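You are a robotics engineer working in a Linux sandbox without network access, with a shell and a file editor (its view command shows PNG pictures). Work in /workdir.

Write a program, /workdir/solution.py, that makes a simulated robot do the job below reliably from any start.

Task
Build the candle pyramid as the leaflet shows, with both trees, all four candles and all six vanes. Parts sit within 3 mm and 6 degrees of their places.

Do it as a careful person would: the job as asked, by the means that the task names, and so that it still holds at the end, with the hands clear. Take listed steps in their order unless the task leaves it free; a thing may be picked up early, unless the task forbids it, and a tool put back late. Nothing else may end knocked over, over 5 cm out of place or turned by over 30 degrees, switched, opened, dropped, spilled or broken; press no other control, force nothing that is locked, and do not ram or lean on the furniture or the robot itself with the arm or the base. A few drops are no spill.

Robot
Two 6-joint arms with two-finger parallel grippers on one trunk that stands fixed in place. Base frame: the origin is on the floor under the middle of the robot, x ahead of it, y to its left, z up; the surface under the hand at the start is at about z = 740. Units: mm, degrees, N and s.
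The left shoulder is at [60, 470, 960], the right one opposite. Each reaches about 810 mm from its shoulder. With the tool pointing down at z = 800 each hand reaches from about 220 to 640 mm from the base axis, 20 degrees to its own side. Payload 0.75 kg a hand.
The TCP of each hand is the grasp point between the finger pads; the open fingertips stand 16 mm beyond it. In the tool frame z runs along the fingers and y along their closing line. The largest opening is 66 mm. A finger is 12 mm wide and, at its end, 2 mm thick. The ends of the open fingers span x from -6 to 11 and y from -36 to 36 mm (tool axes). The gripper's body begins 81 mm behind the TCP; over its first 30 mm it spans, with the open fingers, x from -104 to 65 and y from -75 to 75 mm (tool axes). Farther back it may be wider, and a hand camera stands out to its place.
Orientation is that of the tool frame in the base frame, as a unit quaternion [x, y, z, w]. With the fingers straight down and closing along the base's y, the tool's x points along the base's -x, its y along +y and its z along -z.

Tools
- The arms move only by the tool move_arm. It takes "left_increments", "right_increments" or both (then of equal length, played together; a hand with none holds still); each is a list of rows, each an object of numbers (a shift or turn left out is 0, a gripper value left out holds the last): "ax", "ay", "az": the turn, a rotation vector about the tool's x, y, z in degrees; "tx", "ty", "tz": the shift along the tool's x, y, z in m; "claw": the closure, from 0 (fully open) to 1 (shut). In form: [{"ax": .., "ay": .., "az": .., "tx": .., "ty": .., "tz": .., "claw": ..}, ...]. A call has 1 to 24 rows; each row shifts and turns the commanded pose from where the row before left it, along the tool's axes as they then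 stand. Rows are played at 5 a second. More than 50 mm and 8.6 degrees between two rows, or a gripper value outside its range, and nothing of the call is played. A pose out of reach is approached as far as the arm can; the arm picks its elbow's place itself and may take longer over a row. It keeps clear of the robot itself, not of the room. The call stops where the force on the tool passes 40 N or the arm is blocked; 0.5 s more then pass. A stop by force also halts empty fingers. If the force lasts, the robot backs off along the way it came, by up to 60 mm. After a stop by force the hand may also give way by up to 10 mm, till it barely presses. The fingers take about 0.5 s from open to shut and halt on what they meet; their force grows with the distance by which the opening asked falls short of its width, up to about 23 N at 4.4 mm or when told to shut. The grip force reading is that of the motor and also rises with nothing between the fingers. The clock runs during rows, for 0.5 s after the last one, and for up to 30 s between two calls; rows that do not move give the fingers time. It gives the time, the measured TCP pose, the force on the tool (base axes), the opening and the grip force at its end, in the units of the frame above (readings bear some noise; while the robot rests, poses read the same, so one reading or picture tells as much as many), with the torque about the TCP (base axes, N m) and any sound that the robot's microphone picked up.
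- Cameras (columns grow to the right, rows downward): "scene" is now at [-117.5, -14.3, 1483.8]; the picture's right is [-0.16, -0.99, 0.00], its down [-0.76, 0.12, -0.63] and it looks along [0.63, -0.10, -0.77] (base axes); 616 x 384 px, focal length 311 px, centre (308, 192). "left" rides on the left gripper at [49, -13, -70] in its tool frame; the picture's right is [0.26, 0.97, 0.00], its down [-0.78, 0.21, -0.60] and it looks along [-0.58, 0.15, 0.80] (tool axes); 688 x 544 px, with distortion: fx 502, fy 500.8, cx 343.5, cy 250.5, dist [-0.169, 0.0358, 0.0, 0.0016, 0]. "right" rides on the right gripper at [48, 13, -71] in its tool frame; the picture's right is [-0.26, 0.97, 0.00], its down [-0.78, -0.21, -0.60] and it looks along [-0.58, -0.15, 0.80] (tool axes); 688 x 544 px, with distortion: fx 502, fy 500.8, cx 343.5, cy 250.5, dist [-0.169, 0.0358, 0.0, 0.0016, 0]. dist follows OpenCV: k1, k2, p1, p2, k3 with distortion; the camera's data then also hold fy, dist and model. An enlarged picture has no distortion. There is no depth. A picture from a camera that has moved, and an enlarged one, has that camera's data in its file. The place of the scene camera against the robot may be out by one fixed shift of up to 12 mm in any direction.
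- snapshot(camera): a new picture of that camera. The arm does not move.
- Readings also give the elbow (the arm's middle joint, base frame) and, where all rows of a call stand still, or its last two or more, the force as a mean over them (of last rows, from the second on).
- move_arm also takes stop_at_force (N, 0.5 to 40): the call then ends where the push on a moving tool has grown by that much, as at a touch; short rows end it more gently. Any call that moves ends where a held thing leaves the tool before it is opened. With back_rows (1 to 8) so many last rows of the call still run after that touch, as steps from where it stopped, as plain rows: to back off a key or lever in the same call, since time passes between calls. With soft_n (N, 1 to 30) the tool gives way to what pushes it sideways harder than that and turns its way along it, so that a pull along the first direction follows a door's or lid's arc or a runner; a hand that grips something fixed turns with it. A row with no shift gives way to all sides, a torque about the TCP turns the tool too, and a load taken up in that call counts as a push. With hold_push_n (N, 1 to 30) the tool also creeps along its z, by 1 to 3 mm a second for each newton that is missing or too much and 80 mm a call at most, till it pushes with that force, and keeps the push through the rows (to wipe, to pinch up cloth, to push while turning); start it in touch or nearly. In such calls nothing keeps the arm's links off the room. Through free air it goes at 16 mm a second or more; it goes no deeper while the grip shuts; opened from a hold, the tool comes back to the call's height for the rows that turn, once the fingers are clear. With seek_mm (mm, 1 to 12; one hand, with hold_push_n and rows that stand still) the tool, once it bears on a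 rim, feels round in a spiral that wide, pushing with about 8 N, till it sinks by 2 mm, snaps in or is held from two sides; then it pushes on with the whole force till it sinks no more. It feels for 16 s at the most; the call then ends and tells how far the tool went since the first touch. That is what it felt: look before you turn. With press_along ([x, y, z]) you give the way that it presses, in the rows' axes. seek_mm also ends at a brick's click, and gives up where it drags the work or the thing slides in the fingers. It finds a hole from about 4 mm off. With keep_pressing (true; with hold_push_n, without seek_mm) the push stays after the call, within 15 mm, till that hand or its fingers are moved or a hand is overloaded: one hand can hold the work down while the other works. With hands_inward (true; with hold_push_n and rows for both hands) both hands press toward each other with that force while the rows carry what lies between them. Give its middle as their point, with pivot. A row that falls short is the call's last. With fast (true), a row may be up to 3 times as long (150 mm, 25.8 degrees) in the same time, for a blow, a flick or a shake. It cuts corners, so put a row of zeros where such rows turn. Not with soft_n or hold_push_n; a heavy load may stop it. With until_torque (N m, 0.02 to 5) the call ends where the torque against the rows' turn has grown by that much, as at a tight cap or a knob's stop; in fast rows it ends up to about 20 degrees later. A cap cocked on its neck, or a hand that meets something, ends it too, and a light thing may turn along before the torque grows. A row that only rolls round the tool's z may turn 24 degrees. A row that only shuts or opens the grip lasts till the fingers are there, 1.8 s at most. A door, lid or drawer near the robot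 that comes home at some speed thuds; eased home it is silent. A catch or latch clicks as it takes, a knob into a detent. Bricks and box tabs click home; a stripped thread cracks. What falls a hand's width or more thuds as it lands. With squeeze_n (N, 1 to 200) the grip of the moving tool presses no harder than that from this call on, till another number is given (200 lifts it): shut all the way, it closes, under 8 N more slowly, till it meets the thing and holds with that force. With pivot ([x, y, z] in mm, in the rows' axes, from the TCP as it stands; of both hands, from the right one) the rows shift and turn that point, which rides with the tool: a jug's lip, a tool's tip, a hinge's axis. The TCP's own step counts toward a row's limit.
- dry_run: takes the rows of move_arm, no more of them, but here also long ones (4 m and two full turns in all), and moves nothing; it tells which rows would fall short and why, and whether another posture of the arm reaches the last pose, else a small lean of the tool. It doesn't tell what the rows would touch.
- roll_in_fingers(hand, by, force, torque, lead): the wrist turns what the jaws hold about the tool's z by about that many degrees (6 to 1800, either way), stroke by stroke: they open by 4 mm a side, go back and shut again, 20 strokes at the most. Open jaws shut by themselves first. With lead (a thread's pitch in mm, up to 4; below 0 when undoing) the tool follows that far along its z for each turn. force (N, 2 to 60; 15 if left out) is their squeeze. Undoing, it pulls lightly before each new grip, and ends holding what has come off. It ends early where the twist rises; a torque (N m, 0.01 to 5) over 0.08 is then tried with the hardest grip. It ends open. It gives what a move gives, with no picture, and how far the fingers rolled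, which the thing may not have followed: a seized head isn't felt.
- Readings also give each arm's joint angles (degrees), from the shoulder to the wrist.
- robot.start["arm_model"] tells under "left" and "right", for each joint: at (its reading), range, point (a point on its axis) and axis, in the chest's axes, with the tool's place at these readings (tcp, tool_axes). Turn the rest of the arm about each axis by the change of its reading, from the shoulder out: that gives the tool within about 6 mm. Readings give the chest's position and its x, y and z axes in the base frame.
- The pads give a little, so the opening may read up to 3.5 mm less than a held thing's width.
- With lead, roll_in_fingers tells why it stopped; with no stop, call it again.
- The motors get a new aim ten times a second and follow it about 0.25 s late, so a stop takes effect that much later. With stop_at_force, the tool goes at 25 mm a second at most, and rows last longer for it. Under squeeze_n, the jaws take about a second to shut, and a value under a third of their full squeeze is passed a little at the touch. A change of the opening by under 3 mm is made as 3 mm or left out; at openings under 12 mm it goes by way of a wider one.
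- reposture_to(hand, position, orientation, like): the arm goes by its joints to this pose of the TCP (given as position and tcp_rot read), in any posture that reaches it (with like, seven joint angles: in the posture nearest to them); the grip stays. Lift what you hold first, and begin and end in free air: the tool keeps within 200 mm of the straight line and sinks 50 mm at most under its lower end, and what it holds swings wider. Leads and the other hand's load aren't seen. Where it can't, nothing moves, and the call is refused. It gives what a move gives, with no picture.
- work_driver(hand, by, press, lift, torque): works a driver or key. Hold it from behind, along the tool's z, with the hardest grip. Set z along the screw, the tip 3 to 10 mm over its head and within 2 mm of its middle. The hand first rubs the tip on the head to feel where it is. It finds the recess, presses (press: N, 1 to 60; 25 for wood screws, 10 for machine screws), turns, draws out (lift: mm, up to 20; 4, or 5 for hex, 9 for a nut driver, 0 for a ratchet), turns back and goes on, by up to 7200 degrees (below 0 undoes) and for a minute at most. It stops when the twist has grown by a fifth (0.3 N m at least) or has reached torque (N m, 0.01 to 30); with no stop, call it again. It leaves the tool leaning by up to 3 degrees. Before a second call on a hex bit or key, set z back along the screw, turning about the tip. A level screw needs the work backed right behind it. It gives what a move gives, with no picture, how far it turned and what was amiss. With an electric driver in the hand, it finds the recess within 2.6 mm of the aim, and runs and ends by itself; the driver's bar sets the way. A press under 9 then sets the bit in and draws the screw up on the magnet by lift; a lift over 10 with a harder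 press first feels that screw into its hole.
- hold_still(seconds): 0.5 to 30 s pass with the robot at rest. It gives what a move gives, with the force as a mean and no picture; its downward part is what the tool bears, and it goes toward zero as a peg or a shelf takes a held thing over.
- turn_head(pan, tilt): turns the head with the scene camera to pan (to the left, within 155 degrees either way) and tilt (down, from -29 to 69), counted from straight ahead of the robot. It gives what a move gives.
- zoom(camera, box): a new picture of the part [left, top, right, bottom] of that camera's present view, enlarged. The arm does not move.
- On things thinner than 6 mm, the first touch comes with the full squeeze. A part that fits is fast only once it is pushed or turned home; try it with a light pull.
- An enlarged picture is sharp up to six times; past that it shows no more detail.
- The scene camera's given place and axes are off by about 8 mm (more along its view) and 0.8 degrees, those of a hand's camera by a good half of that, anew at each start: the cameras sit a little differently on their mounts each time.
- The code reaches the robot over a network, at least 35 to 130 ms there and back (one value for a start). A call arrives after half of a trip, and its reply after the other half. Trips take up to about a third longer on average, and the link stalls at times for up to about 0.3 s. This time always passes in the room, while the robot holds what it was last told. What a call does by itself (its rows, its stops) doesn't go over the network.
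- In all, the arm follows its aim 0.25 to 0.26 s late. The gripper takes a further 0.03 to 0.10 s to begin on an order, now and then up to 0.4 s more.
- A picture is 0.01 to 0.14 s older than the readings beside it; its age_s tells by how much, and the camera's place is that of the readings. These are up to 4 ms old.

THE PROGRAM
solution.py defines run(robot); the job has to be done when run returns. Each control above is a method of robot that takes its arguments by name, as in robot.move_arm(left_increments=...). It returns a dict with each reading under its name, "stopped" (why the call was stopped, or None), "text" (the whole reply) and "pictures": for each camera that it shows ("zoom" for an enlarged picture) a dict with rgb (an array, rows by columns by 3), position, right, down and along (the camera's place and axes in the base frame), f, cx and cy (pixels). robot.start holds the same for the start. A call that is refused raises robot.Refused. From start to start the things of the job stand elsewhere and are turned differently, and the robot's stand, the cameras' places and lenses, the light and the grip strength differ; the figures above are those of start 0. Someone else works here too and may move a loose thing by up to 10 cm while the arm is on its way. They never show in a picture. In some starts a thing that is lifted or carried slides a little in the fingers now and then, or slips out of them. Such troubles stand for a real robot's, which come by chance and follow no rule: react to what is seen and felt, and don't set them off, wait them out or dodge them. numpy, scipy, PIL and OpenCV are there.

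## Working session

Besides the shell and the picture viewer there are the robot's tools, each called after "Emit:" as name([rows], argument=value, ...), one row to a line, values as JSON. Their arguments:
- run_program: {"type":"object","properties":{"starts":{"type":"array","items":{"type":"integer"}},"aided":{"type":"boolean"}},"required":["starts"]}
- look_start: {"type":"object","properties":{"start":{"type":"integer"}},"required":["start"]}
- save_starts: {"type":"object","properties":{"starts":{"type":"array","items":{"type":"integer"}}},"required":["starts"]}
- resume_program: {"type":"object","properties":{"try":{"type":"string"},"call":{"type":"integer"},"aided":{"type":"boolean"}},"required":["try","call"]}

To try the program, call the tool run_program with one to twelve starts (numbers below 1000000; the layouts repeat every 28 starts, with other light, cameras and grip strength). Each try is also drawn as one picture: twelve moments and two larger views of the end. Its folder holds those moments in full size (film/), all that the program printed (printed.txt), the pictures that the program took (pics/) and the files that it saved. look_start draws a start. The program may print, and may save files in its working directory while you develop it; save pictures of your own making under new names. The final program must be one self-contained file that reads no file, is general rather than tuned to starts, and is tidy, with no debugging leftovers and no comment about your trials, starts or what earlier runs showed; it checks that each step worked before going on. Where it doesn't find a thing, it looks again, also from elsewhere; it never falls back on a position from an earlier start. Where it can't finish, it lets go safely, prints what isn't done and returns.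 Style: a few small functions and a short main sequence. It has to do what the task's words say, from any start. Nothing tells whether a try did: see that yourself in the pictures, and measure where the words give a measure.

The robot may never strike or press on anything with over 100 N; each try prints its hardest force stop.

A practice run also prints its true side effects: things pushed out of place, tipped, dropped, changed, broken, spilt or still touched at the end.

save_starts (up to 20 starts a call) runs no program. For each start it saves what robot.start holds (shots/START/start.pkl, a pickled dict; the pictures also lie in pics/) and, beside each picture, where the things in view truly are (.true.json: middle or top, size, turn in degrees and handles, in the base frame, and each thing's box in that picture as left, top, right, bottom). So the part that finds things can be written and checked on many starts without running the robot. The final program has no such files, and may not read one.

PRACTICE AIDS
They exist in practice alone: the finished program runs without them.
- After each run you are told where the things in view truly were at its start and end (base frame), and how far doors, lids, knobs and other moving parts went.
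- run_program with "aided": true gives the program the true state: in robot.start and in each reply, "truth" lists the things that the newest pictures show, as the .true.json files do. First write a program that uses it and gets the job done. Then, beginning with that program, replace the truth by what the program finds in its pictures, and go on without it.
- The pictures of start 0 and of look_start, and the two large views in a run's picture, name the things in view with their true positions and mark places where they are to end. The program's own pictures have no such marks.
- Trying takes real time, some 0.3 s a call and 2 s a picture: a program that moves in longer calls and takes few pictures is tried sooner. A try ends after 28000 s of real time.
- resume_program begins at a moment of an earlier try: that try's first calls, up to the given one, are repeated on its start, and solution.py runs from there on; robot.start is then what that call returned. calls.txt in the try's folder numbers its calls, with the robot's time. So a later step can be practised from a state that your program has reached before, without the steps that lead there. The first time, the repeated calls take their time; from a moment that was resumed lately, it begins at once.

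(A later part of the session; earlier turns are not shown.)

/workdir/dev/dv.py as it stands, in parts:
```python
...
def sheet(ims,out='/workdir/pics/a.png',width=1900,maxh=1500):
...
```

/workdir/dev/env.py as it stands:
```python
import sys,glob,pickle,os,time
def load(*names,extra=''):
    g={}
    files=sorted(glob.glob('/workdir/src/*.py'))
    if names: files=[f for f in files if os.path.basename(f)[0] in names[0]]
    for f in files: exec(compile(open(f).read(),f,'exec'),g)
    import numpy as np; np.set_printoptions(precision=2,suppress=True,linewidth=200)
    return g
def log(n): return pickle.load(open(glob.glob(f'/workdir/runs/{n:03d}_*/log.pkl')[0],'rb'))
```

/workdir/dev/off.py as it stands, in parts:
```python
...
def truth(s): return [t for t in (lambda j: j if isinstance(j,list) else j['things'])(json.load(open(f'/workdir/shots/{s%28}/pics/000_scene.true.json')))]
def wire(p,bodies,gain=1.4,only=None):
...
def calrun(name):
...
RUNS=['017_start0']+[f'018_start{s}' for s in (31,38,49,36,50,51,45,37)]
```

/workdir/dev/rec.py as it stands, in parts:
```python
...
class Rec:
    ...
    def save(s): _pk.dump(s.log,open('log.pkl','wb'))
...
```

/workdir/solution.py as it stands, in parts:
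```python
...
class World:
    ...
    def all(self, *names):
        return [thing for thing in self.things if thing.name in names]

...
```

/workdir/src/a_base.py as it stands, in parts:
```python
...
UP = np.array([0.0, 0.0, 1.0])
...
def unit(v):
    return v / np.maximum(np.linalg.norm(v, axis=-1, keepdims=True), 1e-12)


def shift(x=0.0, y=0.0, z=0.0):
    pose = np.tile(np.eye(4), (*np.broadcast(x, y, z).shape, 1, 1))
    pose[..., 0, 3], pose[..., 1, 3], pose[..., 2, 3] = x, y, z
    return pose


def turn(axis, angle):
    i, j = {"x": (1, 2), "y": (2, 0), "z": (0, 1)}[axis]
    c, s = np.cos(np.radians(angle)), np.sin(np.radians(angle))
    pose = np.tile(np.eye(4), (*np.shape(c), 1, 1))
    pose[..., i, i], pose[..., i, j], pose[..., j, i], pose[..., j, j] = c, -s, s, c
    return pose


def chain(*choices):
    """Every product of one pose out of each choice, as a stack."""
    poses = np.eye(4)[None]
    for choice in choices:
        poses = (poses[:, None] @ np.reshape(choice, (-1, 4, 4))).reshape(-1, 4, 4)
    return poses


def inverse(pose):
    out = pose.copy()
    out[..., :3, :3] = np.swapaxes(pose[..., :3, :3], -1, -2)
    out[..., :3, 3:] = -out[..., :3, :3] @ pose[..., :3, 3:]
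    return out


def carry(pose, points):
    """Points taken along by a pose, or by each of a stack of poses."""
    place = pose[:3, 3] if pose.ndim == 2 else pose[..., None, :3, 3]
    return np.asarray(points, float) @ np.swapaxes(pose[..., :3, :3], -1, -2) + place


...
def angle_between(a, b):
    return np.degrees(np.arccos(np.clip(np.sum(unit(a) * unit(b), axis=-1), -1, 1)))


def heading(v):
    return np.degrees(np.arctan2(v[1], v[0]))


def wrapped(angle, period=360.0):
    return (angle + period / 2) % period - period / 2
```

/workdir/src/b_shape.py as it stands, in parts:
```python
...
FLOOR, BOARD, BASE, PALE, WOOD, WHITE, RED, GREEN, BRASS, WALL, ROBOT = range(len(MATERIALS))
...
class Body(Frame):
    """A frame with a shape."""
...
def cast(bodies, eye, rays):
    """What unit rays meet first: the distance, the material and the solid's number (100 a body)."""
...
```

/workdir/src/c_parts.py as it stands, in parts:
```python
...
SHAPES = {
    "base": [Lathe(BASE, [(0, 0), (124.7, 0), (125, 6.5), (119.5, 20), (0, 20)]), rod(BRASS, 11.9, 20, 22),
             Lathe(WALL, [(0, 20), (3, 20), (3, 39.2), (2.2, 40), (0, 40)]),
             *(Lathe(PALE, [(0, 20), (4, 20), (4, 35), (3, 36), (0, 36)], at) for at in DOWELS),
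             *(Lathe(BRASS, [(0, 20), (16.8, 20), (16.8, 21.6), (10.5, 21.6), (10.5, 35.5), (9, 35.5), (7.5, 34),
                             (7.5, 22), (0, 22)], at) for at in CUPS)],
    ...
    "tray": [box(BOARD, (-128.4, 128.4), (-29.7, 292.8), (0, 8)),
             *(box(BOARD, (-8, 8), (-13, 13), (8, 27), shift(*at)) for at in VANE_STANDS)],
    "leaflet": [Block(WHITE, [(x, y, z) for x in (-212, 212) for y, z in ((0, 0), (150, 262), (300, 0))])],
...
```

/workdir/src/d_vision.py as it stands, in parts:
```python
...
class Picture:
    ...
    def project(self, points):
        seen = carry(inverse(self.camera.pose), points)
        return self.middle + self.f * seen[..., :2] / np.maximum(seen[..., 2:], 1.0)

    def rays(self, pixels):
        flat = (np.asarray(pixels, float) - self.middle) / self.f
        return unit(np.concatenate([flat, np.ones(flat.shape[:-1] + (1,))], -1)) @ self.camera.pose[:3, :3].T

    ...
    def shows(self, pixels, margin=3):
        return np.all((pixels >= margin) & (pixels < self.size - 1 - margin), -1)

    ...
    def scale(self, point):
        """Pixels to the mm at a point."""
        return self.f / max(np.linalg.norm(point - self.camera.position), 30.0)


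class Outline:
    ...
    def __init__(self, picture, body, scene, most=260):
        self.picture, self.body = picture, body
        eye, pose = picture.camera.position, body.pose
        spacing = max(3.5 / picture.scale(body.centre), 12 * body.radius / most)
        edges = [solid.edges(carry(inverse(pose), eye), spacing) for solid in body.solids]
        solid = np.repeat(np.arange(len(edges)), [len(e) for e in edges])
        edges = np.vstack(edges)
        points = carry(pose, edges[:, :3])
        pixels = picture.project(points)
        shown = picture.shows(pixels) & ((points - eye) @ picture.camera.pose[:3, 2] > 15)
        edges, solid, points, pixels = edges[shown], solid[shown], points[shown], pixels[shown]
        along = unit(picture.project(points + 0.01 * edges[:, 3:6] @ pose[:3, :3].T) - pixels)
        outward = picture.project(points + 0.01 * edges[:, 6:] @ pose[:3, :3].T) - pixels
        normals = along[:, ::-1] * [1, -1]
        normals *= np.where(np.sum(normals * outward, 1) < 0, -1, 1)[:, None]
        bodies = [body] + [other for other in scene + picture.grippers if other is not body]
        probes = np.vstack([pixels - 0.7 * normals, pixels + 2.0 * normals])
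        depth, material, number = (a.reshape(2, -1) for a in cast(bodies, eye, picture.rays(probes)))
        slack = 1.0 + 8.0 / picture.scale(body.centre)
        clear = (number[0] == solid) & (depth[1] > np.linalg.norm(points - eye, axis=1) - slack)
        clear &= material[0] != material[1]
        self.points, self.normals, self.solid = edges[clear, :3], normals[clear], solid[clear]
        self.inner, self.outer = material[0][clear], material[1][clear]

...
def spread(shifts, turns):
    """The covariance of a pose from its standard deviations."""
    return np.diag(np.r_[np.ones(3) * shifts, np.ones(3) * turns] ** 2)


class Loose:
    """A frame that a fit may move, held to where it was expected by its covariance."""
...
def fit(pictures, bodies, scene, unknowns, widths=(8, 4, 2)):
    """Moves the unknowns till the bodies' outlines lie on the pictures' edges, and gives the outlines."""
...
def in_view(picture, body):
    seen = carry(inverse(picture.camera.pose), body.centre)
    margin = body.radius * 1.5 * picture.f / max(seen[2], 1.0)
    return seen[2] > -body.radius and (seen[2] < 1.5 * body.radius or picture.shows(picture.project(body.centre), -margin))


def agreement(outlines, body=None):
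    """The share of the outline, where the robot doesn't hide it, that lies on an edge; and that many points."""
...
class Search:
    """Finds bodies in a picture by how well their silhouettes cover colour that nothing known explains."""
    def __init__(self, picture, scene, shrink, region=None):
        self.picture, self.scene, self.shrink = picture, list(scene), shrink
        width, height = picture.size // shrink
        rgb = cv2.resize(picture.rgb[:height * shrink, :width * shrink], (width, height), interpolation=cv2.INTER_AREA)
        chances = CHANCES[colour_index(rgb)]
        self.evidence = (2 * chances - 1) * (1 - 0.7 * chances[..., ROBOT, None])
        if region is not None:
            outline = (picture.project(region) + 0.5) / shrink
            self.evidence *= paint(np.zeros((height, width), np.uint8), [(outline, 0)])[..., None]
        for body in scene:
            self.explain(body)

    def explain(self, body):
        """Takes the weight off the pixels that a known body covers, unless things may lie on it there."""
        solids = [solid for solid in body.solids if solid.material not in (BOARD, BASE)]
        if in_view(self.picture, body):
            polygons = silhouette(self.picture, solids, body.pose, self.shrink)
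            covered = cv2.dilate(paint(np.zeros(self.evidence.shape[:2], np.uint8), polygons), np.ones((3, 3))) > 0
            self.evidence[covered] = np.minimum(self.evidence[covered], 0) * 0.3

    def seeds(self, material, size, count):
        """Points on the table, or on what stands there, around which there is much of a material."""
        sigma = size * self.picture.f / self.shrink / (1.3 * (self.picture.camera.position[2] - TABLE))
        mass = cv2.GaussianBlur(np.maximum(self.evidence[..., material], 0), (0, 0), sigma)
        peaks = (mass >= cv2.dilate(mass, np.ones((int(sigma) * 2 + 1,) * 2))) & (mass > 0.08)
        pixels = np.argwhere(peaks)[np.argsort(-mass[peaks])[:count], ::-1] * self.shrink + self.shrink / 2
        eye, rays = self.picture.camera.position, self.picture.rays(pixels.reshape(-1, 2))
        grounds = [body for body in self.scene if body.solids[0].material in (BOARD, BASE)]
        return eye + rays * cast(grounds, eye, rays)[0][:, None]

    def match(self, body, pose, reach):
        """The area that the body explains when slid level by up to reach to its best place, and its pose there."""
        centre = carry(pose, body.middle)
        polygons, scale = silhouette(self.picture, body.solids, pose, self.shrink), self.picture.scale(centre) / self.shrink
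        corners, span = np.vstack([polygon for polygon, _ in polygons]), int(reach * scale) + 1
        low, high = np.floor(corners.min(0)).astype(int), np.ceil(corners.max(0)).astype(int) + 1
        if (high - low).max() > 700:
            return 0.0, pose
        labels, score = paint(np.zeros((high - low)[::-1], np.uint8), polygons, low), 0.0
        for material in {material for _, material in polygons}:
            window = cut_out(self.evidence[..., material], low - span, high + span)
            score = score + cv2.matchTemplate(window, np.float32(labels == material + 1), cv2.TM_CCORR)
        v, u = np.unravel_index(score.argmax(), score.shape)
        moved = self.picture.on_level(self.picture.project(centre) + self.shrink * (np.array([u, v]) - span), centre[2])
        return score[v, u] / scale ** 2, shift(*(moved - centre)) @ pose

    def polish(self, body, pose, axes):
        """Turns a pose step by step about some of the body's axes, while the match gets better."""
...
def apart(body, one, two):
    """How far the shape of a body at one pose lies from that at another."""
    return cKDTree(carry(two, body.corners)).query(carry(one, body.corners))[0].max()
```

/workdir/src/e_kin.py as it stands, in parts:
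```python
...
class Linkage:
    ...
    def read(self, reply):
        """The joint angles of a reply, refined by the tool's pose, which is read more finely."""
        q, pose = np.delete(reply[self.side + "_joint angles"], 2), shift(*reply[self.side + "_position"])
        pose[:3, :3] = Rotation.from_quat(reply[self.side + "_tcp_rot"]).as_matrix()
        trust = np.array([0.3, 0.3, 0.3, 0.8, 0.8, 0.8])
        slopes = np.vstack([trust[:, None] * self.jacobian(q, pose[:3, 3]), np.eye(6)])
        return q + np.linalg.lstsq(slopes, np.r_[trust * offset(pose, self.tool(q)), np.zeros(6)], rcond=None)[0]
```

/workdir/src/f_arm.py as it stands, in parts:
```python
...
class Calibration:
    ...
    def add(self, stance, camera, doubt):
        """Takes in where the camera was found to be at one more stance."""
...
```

View /workdir/pics/a.png

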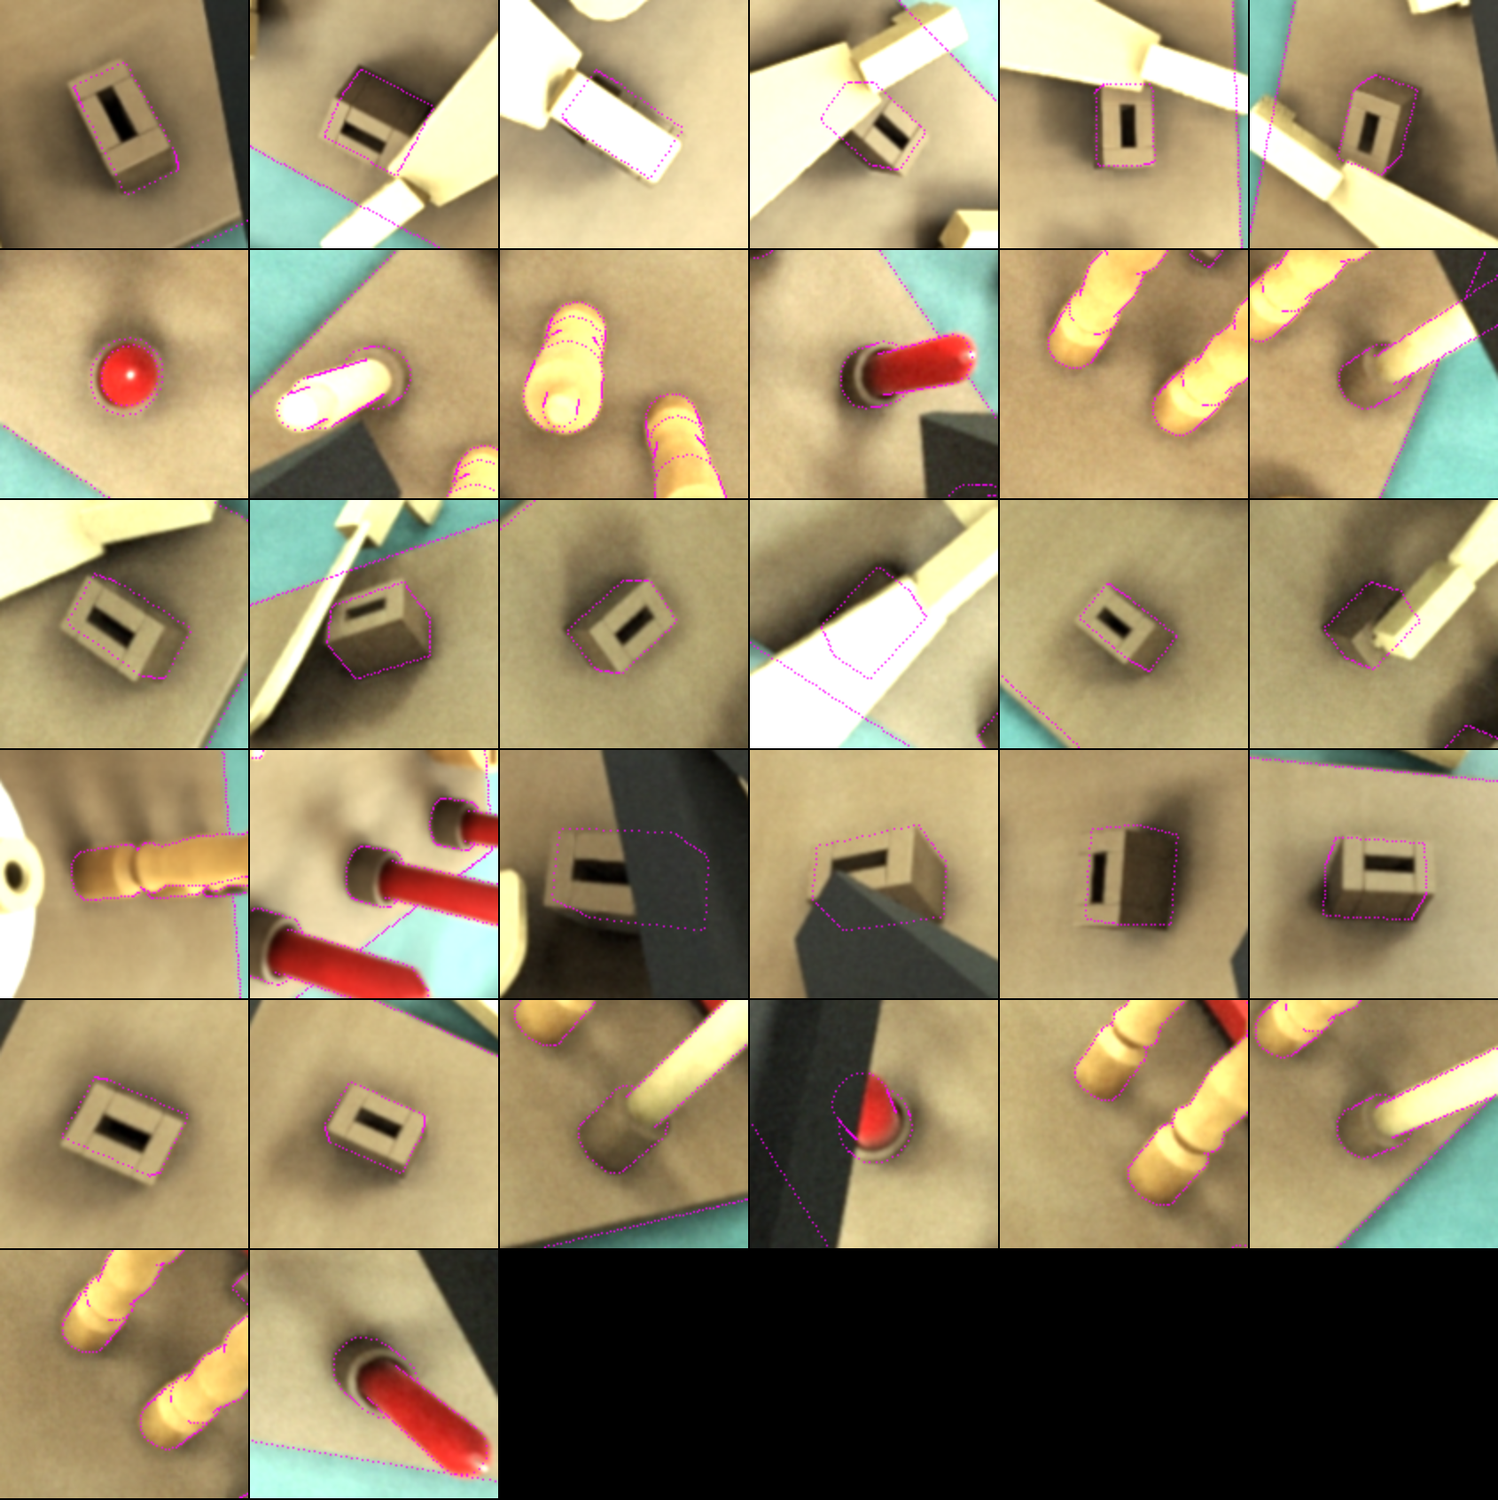

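```bash
cd /workdir && sed -i 's/(-13, 13), (8, 27), shift/(-13, 13), (8, 30), shift/' src/c_parts.py && cat > src/i_find.py <<'EOF'


# ---------------------------------------------------------------- finding loose parts

COUNTS = {"turntable": 1, "hub": 1, "beam": 1, "tree": 2, "candle": 4, "post": 2, "shaft": 1, "vane": 6}
# For each part: its telling material, the size of that patch, and the least area in mm2 that it must explain.
LOOKS = {"turntable": (WHITE, 25, 1500), "hub": (WOOD, 14, 700), "beam": (RED, 12, 900), "tree": (GREEN, 8, 200),
         "candle": (RED, 7, 150), "post": (WOOD, 9, 400), "shaft": (PALE, 7, 300), "vane": (PALE, 12, 450)}


def attitudes(name):
    """Turns that cover the ways in which a part may stand or lie."""
    if name == "vane":
        return chain(turn("z", np.arange(0, 360, 12)), turn("y", [-22, 0, 22]), turn("x", np.arange(13, 360, 30)))
    if name == "beam":
        return chain(turn("z", np.arange(0, 180, 5)), turn("x", [0, 45, 90, 135]))
    return np.r_[turn("y", [0, 180]), chain(turn("z", np.arange(0, 360, 12)), turn("y", [15, 50, 90, 115]))]


def guesses(search, body, seeds, count):
    """Likely poses of a body near some seeds, with the area that each explains."""
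    axes = "xyz" if body.name in ("vane", "beam") else "xy"
    return [search.polish(body, pose, axes) for seed in seeds
            for _, pose in search.poses(body, attitudes(body.name), seed, 0.7 * body.radius, count)]


def find_parts(world, picture, name, count):
    """Adds up to so many parts of a kind to the world, where the picture shows something unexplained."""
    material, size, least = LOOKS[name]
    search, body = Search(picture, world.things + picture.grippers, 2, world.top), Body(name, SHAPES[name], np.eye(4))
    found, poses = [], []
    for _ in range(2):
        if len(found) < count:
            poses += [pose for _, pose in guesses(search, body, search.seeds(material, size, count - len(found) + 3), 2)]
        while poses and len(found) < count:
            area, pose = max((search.match(body, pose, 4) for pose in poses), key=lambda entry: entry[0])
            if area < least:
                break
            found.append(world.add(name, pose))
            found[-1].area = area
            search.explain(found[-1])
    return found
EOF
cat > dev/f1.py <<'EOF'
from off import *
NAMES={'turntable':'turntable','hub':'fan hub','beam':'cross beam','tree':'little fir tree','vane':'fan vane','candle':'slim candle','post':'turned post','shaft':'centre shaft'}
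def cmp(w,T,bodies):
    g=w.things[0].position-T[0]['centre']+[0,0,20]; g[2]=0; out=[]
    for b in bodies:
        ts=[t for t in T if t['name']==NAMES[b.name]]; t=min(ts,key=lambda t:np.linalg.norm(b.centre-g-t['centre'])); d=b.centre-g-t['centre']
        s=f"{b.name}[{getattr(b,'area',0):.0f}]"
        if np.linalg.norm(d)<40: s+=f" d={np.linalg.norm(d):.0f} tilt {angle_between(b.pose[:3,2],UP):.0f}/{t['tilt']}"+(f" dyaw {wrapped(heading(b.pose[:3,0])-t['yaw'],360 if b.name=='vane' else 180):.0f}" if b.name in('vane','beam') else '')
        out.append(s)
    return '; '.join(out)
if __name__=='__main__':
  for name in RUNS[int(sys.argv[1])::2]:
    w,sv,pics=calrun(name); t=time.time(); T=truth(int(name.split('start')[1])); F=[]
    for n in ('turntable','hub','beam','tree','vane'): F+=find_parts(w,sv,n,COUNTS[n])
    print(name,round(time.time()-t),cmp(w,T,F))
    px=sv.project(np.array([b.centre for b in F])); a=np.maximum(px.min(0)-80,0).astype(int); b=(px.max(0)+80).astype(int)
    Image.fromarray(wire(sv,w.things,only=F)[a[1]:b[1],a[0]:b[0]]).save(f'/tmp/f_{name}.png')
    pickle.dump([(b.name,b.pose) for b in F],open(f'/workdir/runs/{name}/loose.pkl','wb'))
EOF
cd dev; export OMP_NUM_THREADS=1; (python f1.py 0 > /tmp/o0 2>&1 & python f1.py 1 > /tmp/o1 2>&1; wait); cat /tmp/o0 /tmp/o1
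```

```text
017_start0 13 turntable[6131] d=0 tilt 0/0; hub[2915] d=3 tilt 12/0; beam[1414] d=10 tilt 37/37 dyaw 16; tree[1121] d=3 tilt 8/0; tree[752] d=3 tilt 12/0; vane[3765] d=8 tilt 58/77 dyaw -9; vane[2622] d=2 tilt 54/51 dyaw -1; vane[2438] d=9 tilt 59/56 dyaw -0; vane[2408]; vane[1646]; vane[1606]
018_start38 13 turntable[5248] d=6 tilt 0/0; hub[1630] d=5 tilt 16/0; beam[4124] d=16 tilt 2/0 dyaw 0; tree[712] d=13 tilt 10/0; vane[3270] d=11 tilt 137/77 dyaw -8; vane[2418]; vane[1259]; vane[1223] d=7 tilt 80/77 dyaw 3; vane[920]
018_start36 7 turntable[5657] d=4 tilt 0/0; hub[2231] d=1 tilt 0/0; beam[3146] d=8 tilt 17/19 dyaw 0; tree[1104] d=2 tilt 10/0; tree[784] d=3 tilt 10/0; vane[3079] d=18 tilt 178/2 dyaw -0; vane[2759] d=6 tilt 20/25 dyaw -1; vane[2613]; vane[2555]; vane[1242]; vane[834] d=14 tilt 76/78 dyaw -7
018_start51 10 turntable[5749] d=1 tilt 0/0; hub[2514] d=6 tilt 18/11; beam[2863] d=7 tilt 22/0 dyaw -2; tree[918] d=2 tilt 7/0; tree[710] d=2 tilt 15/0; vane[3419]; vane[2346]; vane[1125] d=7 tilt 77/77 dyaw -2; vane[1014] d=6 tilt 80/77 dyaw 1; vane[930] d=19 tilt 83/77 dyaw -6; vane[903]
018_start37 15 turntable[6280] d=3 tilt 0/0; hub[1819] d=3 tilt 15/0; beam[4574] d=17 tilt 8/0 dyaw 0; tree[1218] d=2 tilt 10/0; tree[507]; vane[2967]; vane[2642] d=9 tilt 52/49 dyaw 1; vane[2513]; vane[2347]; vane[1139] d=17 tilt 80/77 dyaw -3; vane[862] d=10 tilt 77/77 dyaw 7
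018_start31 12 turntable[4943] d=3 tilt 0/0; hub[1510] d=1 tilt 18/0; beam[4784] d=11 tilt 10/6 dyaw 5; tree[1011] d=2 tilt 10/0; tree[343] d=21 tilt 48/97; vane[3136] d=6 tilt 156/28 dyaw 1; vane[2821] d=9 tilt 85/77 dyaw 0; vane[2621] d=9 tilt 142/77 dyaw 1; vane[2512]; vane[2500]; vane[1225]
018_start49 12 turntable[5789] d=2 tilt 0/0; hub[2412] d=2 tilt 4/0; beam[4590] d=14 tilt 7/0 dyaw 0; tree[1023] d=4 tilt 10/0; tree[505] d=5 tilt 105/97; vane[4573]; vane[3763] d=9 tilt 47/77 dyaw -1; vane[3157] d=10 tilt 164/2 dyaw 2; vane[2156] d=3 tilt 72/69 dyaw -0; vane[1967]; vane[1015]
018_start50 11 turntable[6569] d=8 tilt 2/0; hub[2426] d=2 tilt 0/0; beam[3262] d=8 tilt 13/9 dyaw -0; tree[843] d=3 tilt 5/0; tree[836] d=2 tilt 7/0; vane[3479]; vane[3330] d=9 tilt 155/40 dyaw 1; vane[2400]; vane[2312] d=10 tilt 61/77 dyaw 5; vane[1981] d=11 tilt 9/10 dyaw 2; vane[1851]
018_start45 8 turntable[5382] d=4 tilt 0/0; hub[1795] d=1 tilt 11/0; beam[4816] d=23 tilt 7/6 dyaw 8; tree[913] d=2 tilt 10/0; tree[699] d=3 tilt 13/0; vane[2907] d=9 tilt 167/2 dyaw 0; vane[2898]; vane[2710] d=10 tilt 155/28 dyaw 2; vane[2311] d=11 tilt 177/2 dyaw 0; vane[2159]; vane[961]
```

```bash
cd /workdir/dev && python -c "
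from dv import *
sheet([np.array(Image.open(f'/tmp/f_{n}.png')) for n in ('018_start38','018_start37','018_start31')],width=1500,maxh=1700)"
```

```text
(no output)
```

View /workdir/pics/a.png

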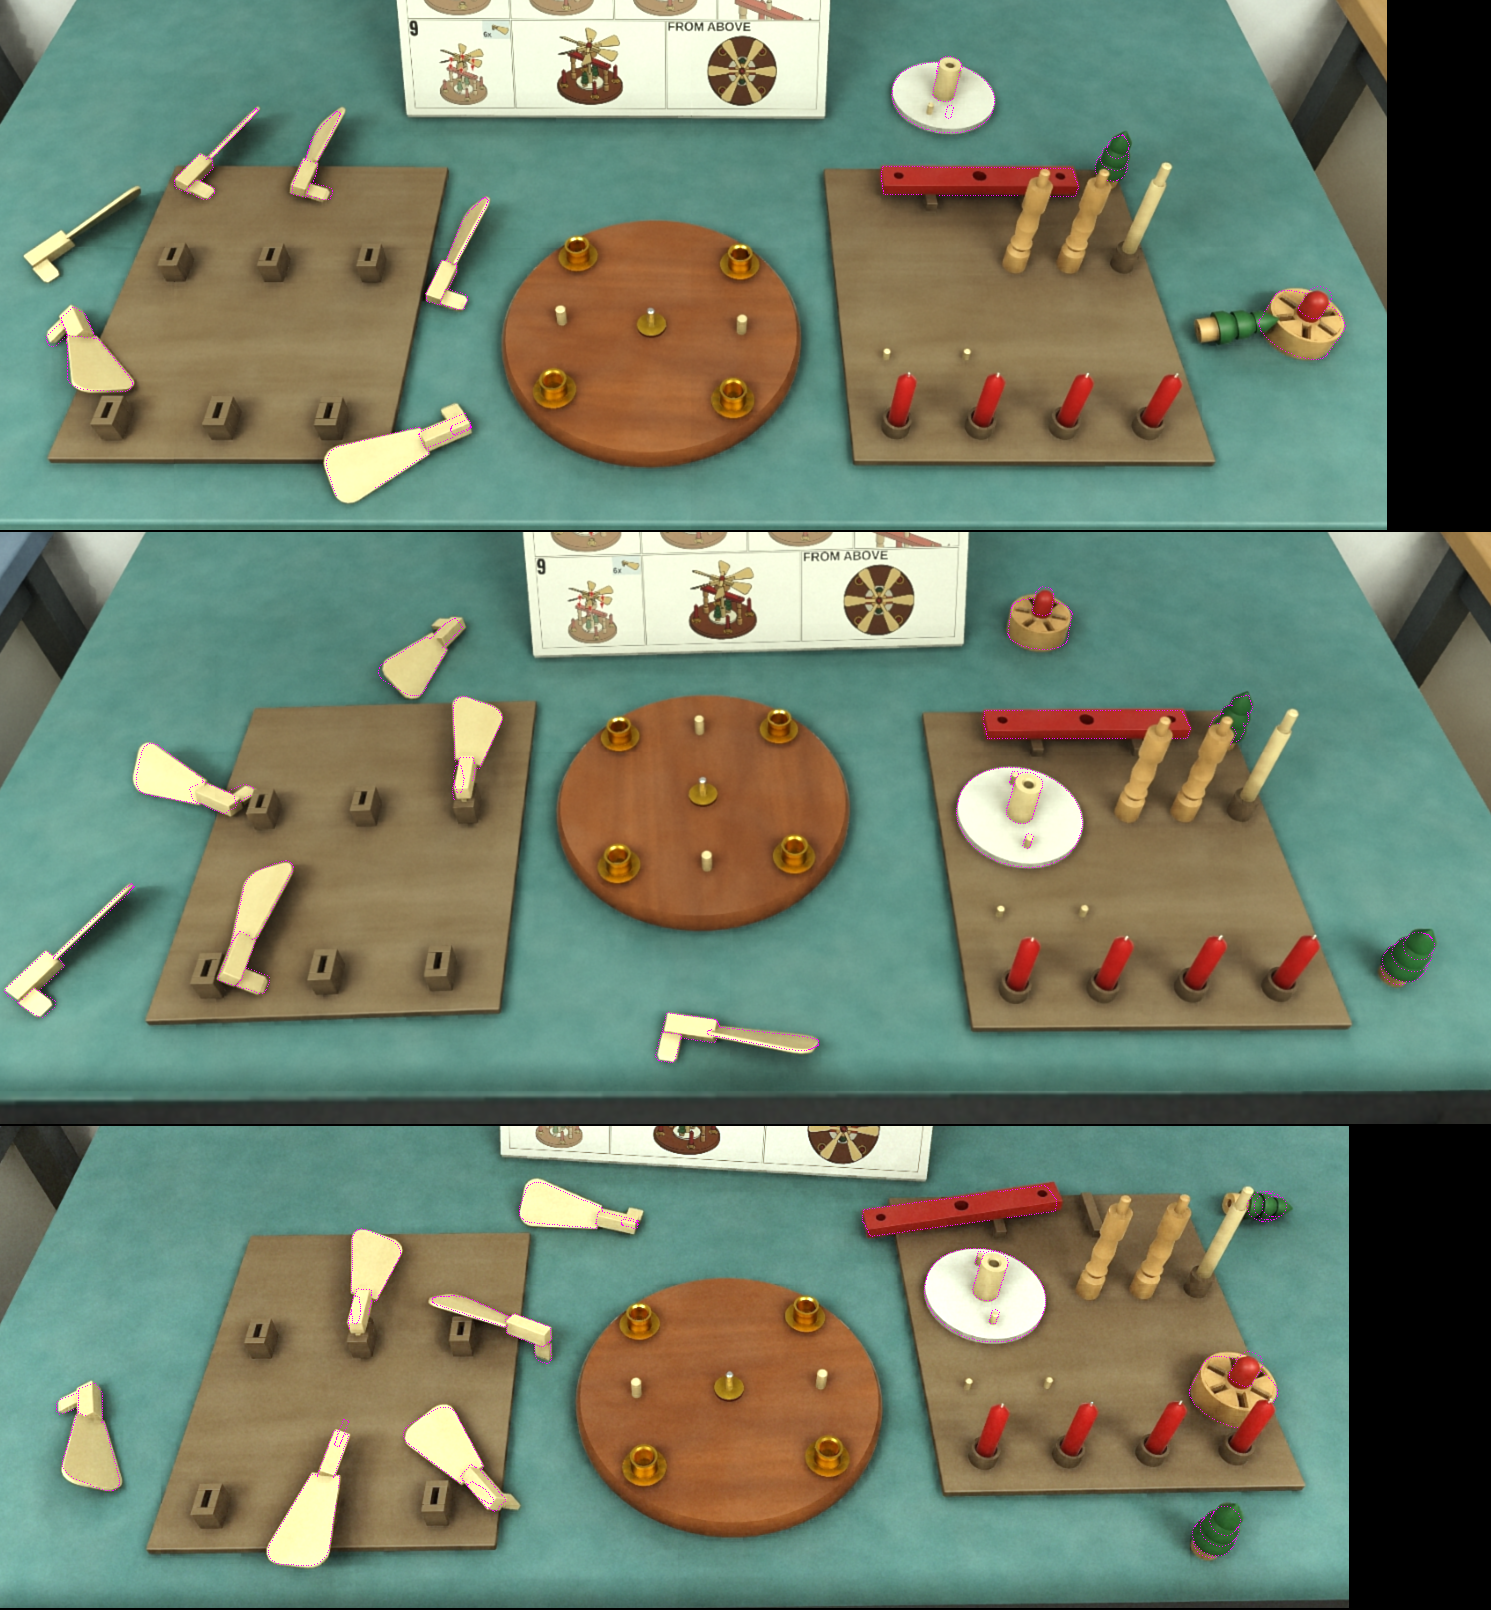

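```bash
cd /workdir && cat >> src/i_find.py <<'EOF'


def triangulate(searches, body, pose, reach):
    """The pose shifted to where the sight lines of its best matches in several pictures meet."""
    centre = carry(pose, body.middle)
    normal, push = 0.01 * np.eye(3), np.zeros(3)
    for search in searches:
        area, matched = search.match(body, pose, reach)
        if area > LOOKS[body.name][2] / 3:
            there = carry(matched, body.middle)
            sight = unit(there - search.picture.camera.position)
            across = np.eye(3) - np.outer(sight, sight)
            normal, push = normal + across, push + across @ (there - centre)
    return shift(*np.linalg.solve(normal, push)) @ pose


def merit(searches, body, outlines):
    """How well a body explains the pictures, by the area that it covers and the edges that it follows."""
    total = sum(search.match(body, body.pose, 0)[0] for search in searches) / 8
    for outline in outlines:
        share, hits = agreement([outline])
        total += outline.spacing * (hits - 0.5 * (hits / share - hits if hits else np.sum(~outline.hidden)))
    return total


def identify(world, part, pictures, poses=()):
    """Finds the pose of a part that lies about where it was thought to, whichever way up it is."""
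    others = [thing for thing in world.things if thing is not part]
    searches = [Search(p, others + p.grippers, max(1, round(p.scale(part.centre) * 1.4))) for p in pictures if in_view(p, part)]
    poses, results = [part.pose, *poses], []
    for search in searches:
        eye = search.picture.camera.position
        ray = unit(part.centre - eye)[None]
        poses += [pose for _, pose in guesses(search, part, eye + ray * cast(search.grounds, eye, ray)[0], 4)]
    for pose in poses:
        part.pose = triangulate(searches, part, triangulate(searches, part, pose, 25), 8)
        outlines = fit(pictures, [part], others, [Loose(part, spread(8, 12))], (8, 5, 3, 2))
        results.append((merit(searches, part, outlines), part.pose, agreement(outlines)[0]))
    part.results = results
    _, part.pose, share = max(results, key=lambda entry: entry[0])
    return share
EOF
python - <<'EOF'
p='/workdir/src/d_vision.py'; s=open(p).read()
s=s.replace("""        spacing = max(3.5 / picture.scale(body.centre), 12 * body.radius / most)
        edges = [solid.edges(carry(inverse(pose), eye), spacing) for solid in body.solids]""","""        self.spacing = max(3.5 / picture.scale(body.centre), 12 * body.radius / most)
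        edges = [solid.edges(carry(inverse(pose), eye), self.spacing) for solid in body.solids]""")
s=s.replace("""        self.picture, self.scene, self.shrink = picture, list(scene), shrink
""","""        self.picture, self.shrink = picture, shrink
        self.grounds = [body for body in scene if body.solids[0].material in (BOARD, BASE)]
""")
s=s.replace("""        grounds = [body for body in self.scene if body.solids[0].material in (BOARD, BASE)]
        return eye + rays * cast(grounds, eye, rays)[0][:, None]""","""        return eye + rays * cast(self.grounds, eye, rays)[0][:, None]""")
s=s.replace("span = np.vstack([polygon for polygon, _ in polygons]), int(reach * scale) + 1","span = np.vstack([polygon for polygon, _ in polygons]), int(np.ceil(reach * scale))")
open(p,'w').write(s)
EOF
cat > dev/f2.py <<'EOF'
from f1 import *
def best_view(w,pics,b,sv):
    c=[]
    for p in pics:
        X=carry(b.pose,b.corners[::max(1,len(b.corners)//40)]); u=p.project(X)
        if p.shows(u,45).all() and (b.centre-p.camera.position)@p.camera.pose[:3,2]>50:
            hid=np.mean(cast(p.grippers,p.camera.position,p.rays(u))[1]==ROBOT)
            if hid<.15: c.append((p.scale(b.centre)*min(1,angle_between(b.centre-p.camera.position,b.centre-sv.camera.position)/35),p))
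    return max(c,key=lambda e:e[0])[1] if c else None
if __name__=='__main__':
  ims=[]
  for name in RUNS[int(sys.argv[1])::2]:
    w,sv,pics=calrun(name); T=truth(int(name.split('start')[1])); F=[w.add(n,P) for n,P in pickle.load(open(f'/workdir/runs/{name}/loose.pkl','rb'))]
    for b in F:
        p=best_view(w,pics,b,sv)
        if p is None: continue
        t=time.time(); s=identify(w,b,[p,sv]); best=max(r[0] for r in b.results); rival=max([r[0] for r in b.results if apart(b,r[1],b.pose)>8] or [0])
        print(name[4:],cmp(w,T,[b]).replace('[0]',''),f'share {s:.2f} merit {best:.0f}/{rival:.0f} t {time.time()-t:.0f}')
        if s<.7:
          for q in (p,sv):
            u=q.project(b.centre).astype(int); r=int(b.radius*q.scale(b.centre)*1.15); ims.append(cv2.resize(wire(q,w.things,only=[b])[max(u[1]-r,0):u[1]+r,max(u[0]-r,0):u[0]+r],(230,230)))
  pickle.dump(ims,open(f'/tmp/ims{sys.argv[1]}.pkl','wb'))
EOF
cd dev; export OMP_NUM_THREADS=1; (python f2.py 0 > /tmp/o0 2>&1 & python f2.py 1 > /tmp/o1 2>&1; wait); cat /tmp/o0 /tmp/o1; python -c "
from dv import *
sheet(sum([pickle.load(open(f'/tmp/ims{k}.pkl','rb')) for k in (0,1)],[]),width=1860)"
```

```text
start0 turntable d=1 tilt 1/0 share 0.94 merit 2591/2222 t 3
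start0 hub d=2 tilt 1/0 share 0.96 merit 1085/0 t 3
start0 beam d=3 tilt 37/37 dyaw -0 share 0.93 merit 677/259 t 3
start0 tree d=1 tilt 0/0 share 0.89 merit 537/135 t 2
start0 tree d=1 tilt 0/0 share 0.89 merit 516/238 t 2
start0 vane d=2 tilt 50/51 dyaw 0 share 0.83 merit 933/790 t 5
start0 vane d=1 tilt 55/56 dyaw -0 share 0.97 merit 1347/1009 t 5
start0 vane share 0.98 merit 1161/1107 t 4
start0 vane share 0.91 merit 1070/919 t 4
start0 vane share 0.83 merit 763/327 t 6
start38 turntable d=5 tilt 1/0 share 0.94 merit 2183/1918 t 4
start38 beam d=4 tilt 2/0 dyaw 1 share 0.93 merit 1227/935 t 3
start38 tree d=3 tilt 0/0 share 0.93 merit 627/250 t 3
start38 vane d=3 tilt 77/77 dyaw 1 share 0.96 merit 1292/980 t 5
start38 vane share 0.83 merit 1053/927 t 4
start38 vane share 0.96 merit 965/640 t 5
start38 vane d=3 tilt 76/77 dyaw 1 share 0.92 merit 990/721 t 4
start38 vane share 0.92 merit 784/457 t 6
start36 turntable d=3 tilt 1/0 share 0.92 merit 2195/1961 t 2
start36 hub d=1 tilt 0/0 share 0.58 merit 462/309 t 1
start36 tree d=1 tilt 0/0 share 0.93 merit 548/397 t 1
start36 tree d=1 tilt 0/0 share 0.96 merit 432/210 t 1
start36 vane d=1 tilt 2/2 dyaw -0 share 0.96 merit 1206/1098 t 5
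start36 vane d=1 tilt 27/25 dyaw -0 share 0.84 merit 1105/1043 t 5
start36 vane share 0.99 merit 1110/1015 t 6
start36 vane share 0.97 merit 1013/874 t 7
start36 vane share 0.85 merit 749/683 t 3
start36 vane d=1 tilt 77/78 dyaw 0 share 0.80 merit 480/202 t 3
start51 turntable d=1 tilt 1/0 share 0.97 merit 2466/2127 t 3
start51 beam d=4 tilt 19/0 dyaw 0 share 0.84 merit 1327/1092 t 2
start51 tree d=1 tilt 0/0 share 0.94 merit 573/107 t 1
start51 tree d=2 tilt 0/0 share 0.89 merit 528/116 t 2
start51 vane share 0.96 merit 1080/1004 t 4
start51 vane d=4 tilt 77/77 dyaw -1 share 0.94 merit 842/201 t 3
start51 vane d=1 tilt 76/77 dyaw 0 share 0.97 merit 1132/406 t 2
start51 vane d=26 tilt 76/77 dyaw 2 share 0.48 merit 539/520 t 3
start51 vane share 0.96 merit 855/177 t 3
start37 turntable d=1 tilt 1/0 share 0.94 merit 2532/2255 t 3
start37 hub d=2 tilt 2/0 share 0.85 merit 786/0 t 3
start37 beam d=2 tilt 3/0 dyaw -0 share 0.97 merit 2080/1964 t 3
start37 tree d=2 tilt 0/0 share 0.91 merit 518/129 t 2
start37 tree d=2 tilt 0/0 share 0.93 merit 503/98 t 2
start37 vane share 0.74 merit 563/397 t 6
start37 vane d=3 tilt 49/49 dyaw 1 share 0.93 merit 1344/1090 t 3
start37 vane share 0.97 merit 1171/1061 t 3
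start37 vane share 0.94 merit 1164/1094 t 2
start37 vane d=1 tilt 76/77 dyaw -0 share 0.92 merit 1090/755 t 2
start31 turntable d=1 tilt 1/0 share 0.95 merit 2228/1942 t 2
start31 hub d=2 tilt 1/0 share 0.71 merit 496/229 t 2
start31 beam d=1 tilt 7/6 dyaw 0 share 0.99 merit 1893/1649 t 3
start31 tree d=1 tilt 0/0 share 0.86 merit 443/75 t 2
start31 tree d=2 tilt 97/97 share 0.65 merit 201/-9 t 3
start31 vane d=14 tilt 153/28 dyaw 0 share 0.67 merit 626/332 t 6
start31 vane d=4 tilt 77/77 dyaw -0 share 0.94 merit 1176/971 t 5
start31 vane d=1 tilt 77/77 dyaw 1 share 0.92 merit 1129/902 t 7
start31 vane share 0.77 merit 665/619 t 4
start31 vane share 0.99 merit 1058/980 t 4
start31 vane share 0.95 merit 789/613 t 5
start49 turntable d=1 tilt 1/0 share 0.87 merit 2197/1924 t 3
start49 hub d=2 tilt 0/0 share 0.94 merit 976/0 t 2
start49 beam d=2 tilt 2/0 dyaw 0 share 0.98 merit 1746/1585 t 3
start49 tree d=2 tilt 97/97 share 0.80 merit 464/0 t 2
start49 vane share 0.87 merit 1129/962 t 5
start49 vane d=4 tilt 74/77 dyaw -2 share 0.81 merit 1286/1228 t 7
start49 vane d=1 tilt 2/2 dyaw 0 share 0.95 merit 1215/1114 t 5
start49 vane d=0 tilt 69/69 dyaw -1 share 0.94 merit 1041/747 t 3
start49 vane share 1.00 merit 1040/759 t 6
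start49 vane share 0.93 merit 637/232 t 2
start50 hub d=2 tilt 1/0 share 0.96 merit 924/0 t 3
start50 beam d=4 tilt 7/9 dyaw 1 share 0.90 merit 1689/1634 t 2
start50 tree d=3 tilt 0/0 share 0.93 merit 637/32 t 2
start50 tree d=3 tilt 0/0 share 0.97 merit 518/203 t 2
start50 vane share 0.78 merit 669/453 t 4
start50 vane d=4 tilt 76/77 dyaw 0 share 0.86 merit 965/846 t 3
start50 vane share 0.93 merit 1130/947 t 3
start45 turntable d=2 tilt 1/0 share 0.96 merit 2621/2350 t 3
start45 hub d=4 tilt 1/0 share 0.79 merit 581/373 t 2
start45 beam d=2 tilt 6/6 dyaw 0 share 1.00 merit 1368/1205 t 2
start45 tree d=3 tilt 0/0 share 0.90 merit 524/154 t 2
start45 tree d=2 tilt 1/0 share 0.88 merit 521/86 t 1
start45 vane d=2 tilt 2/2 dyaw 0 share 0.98 merit 1023/888 t 4
start45 vane share 0.96 merit 1104/428 t 4
start45 vane d=2 tilt 27/28 dyaw 0 share 0.99 merit 1299/1052 t 5
start45 vane d=2 tilt 2/2 dyaw 0 share 0.97 merit 960/867 t 3
start45 vane share 0.96 merit 1321/1057 t 4
```

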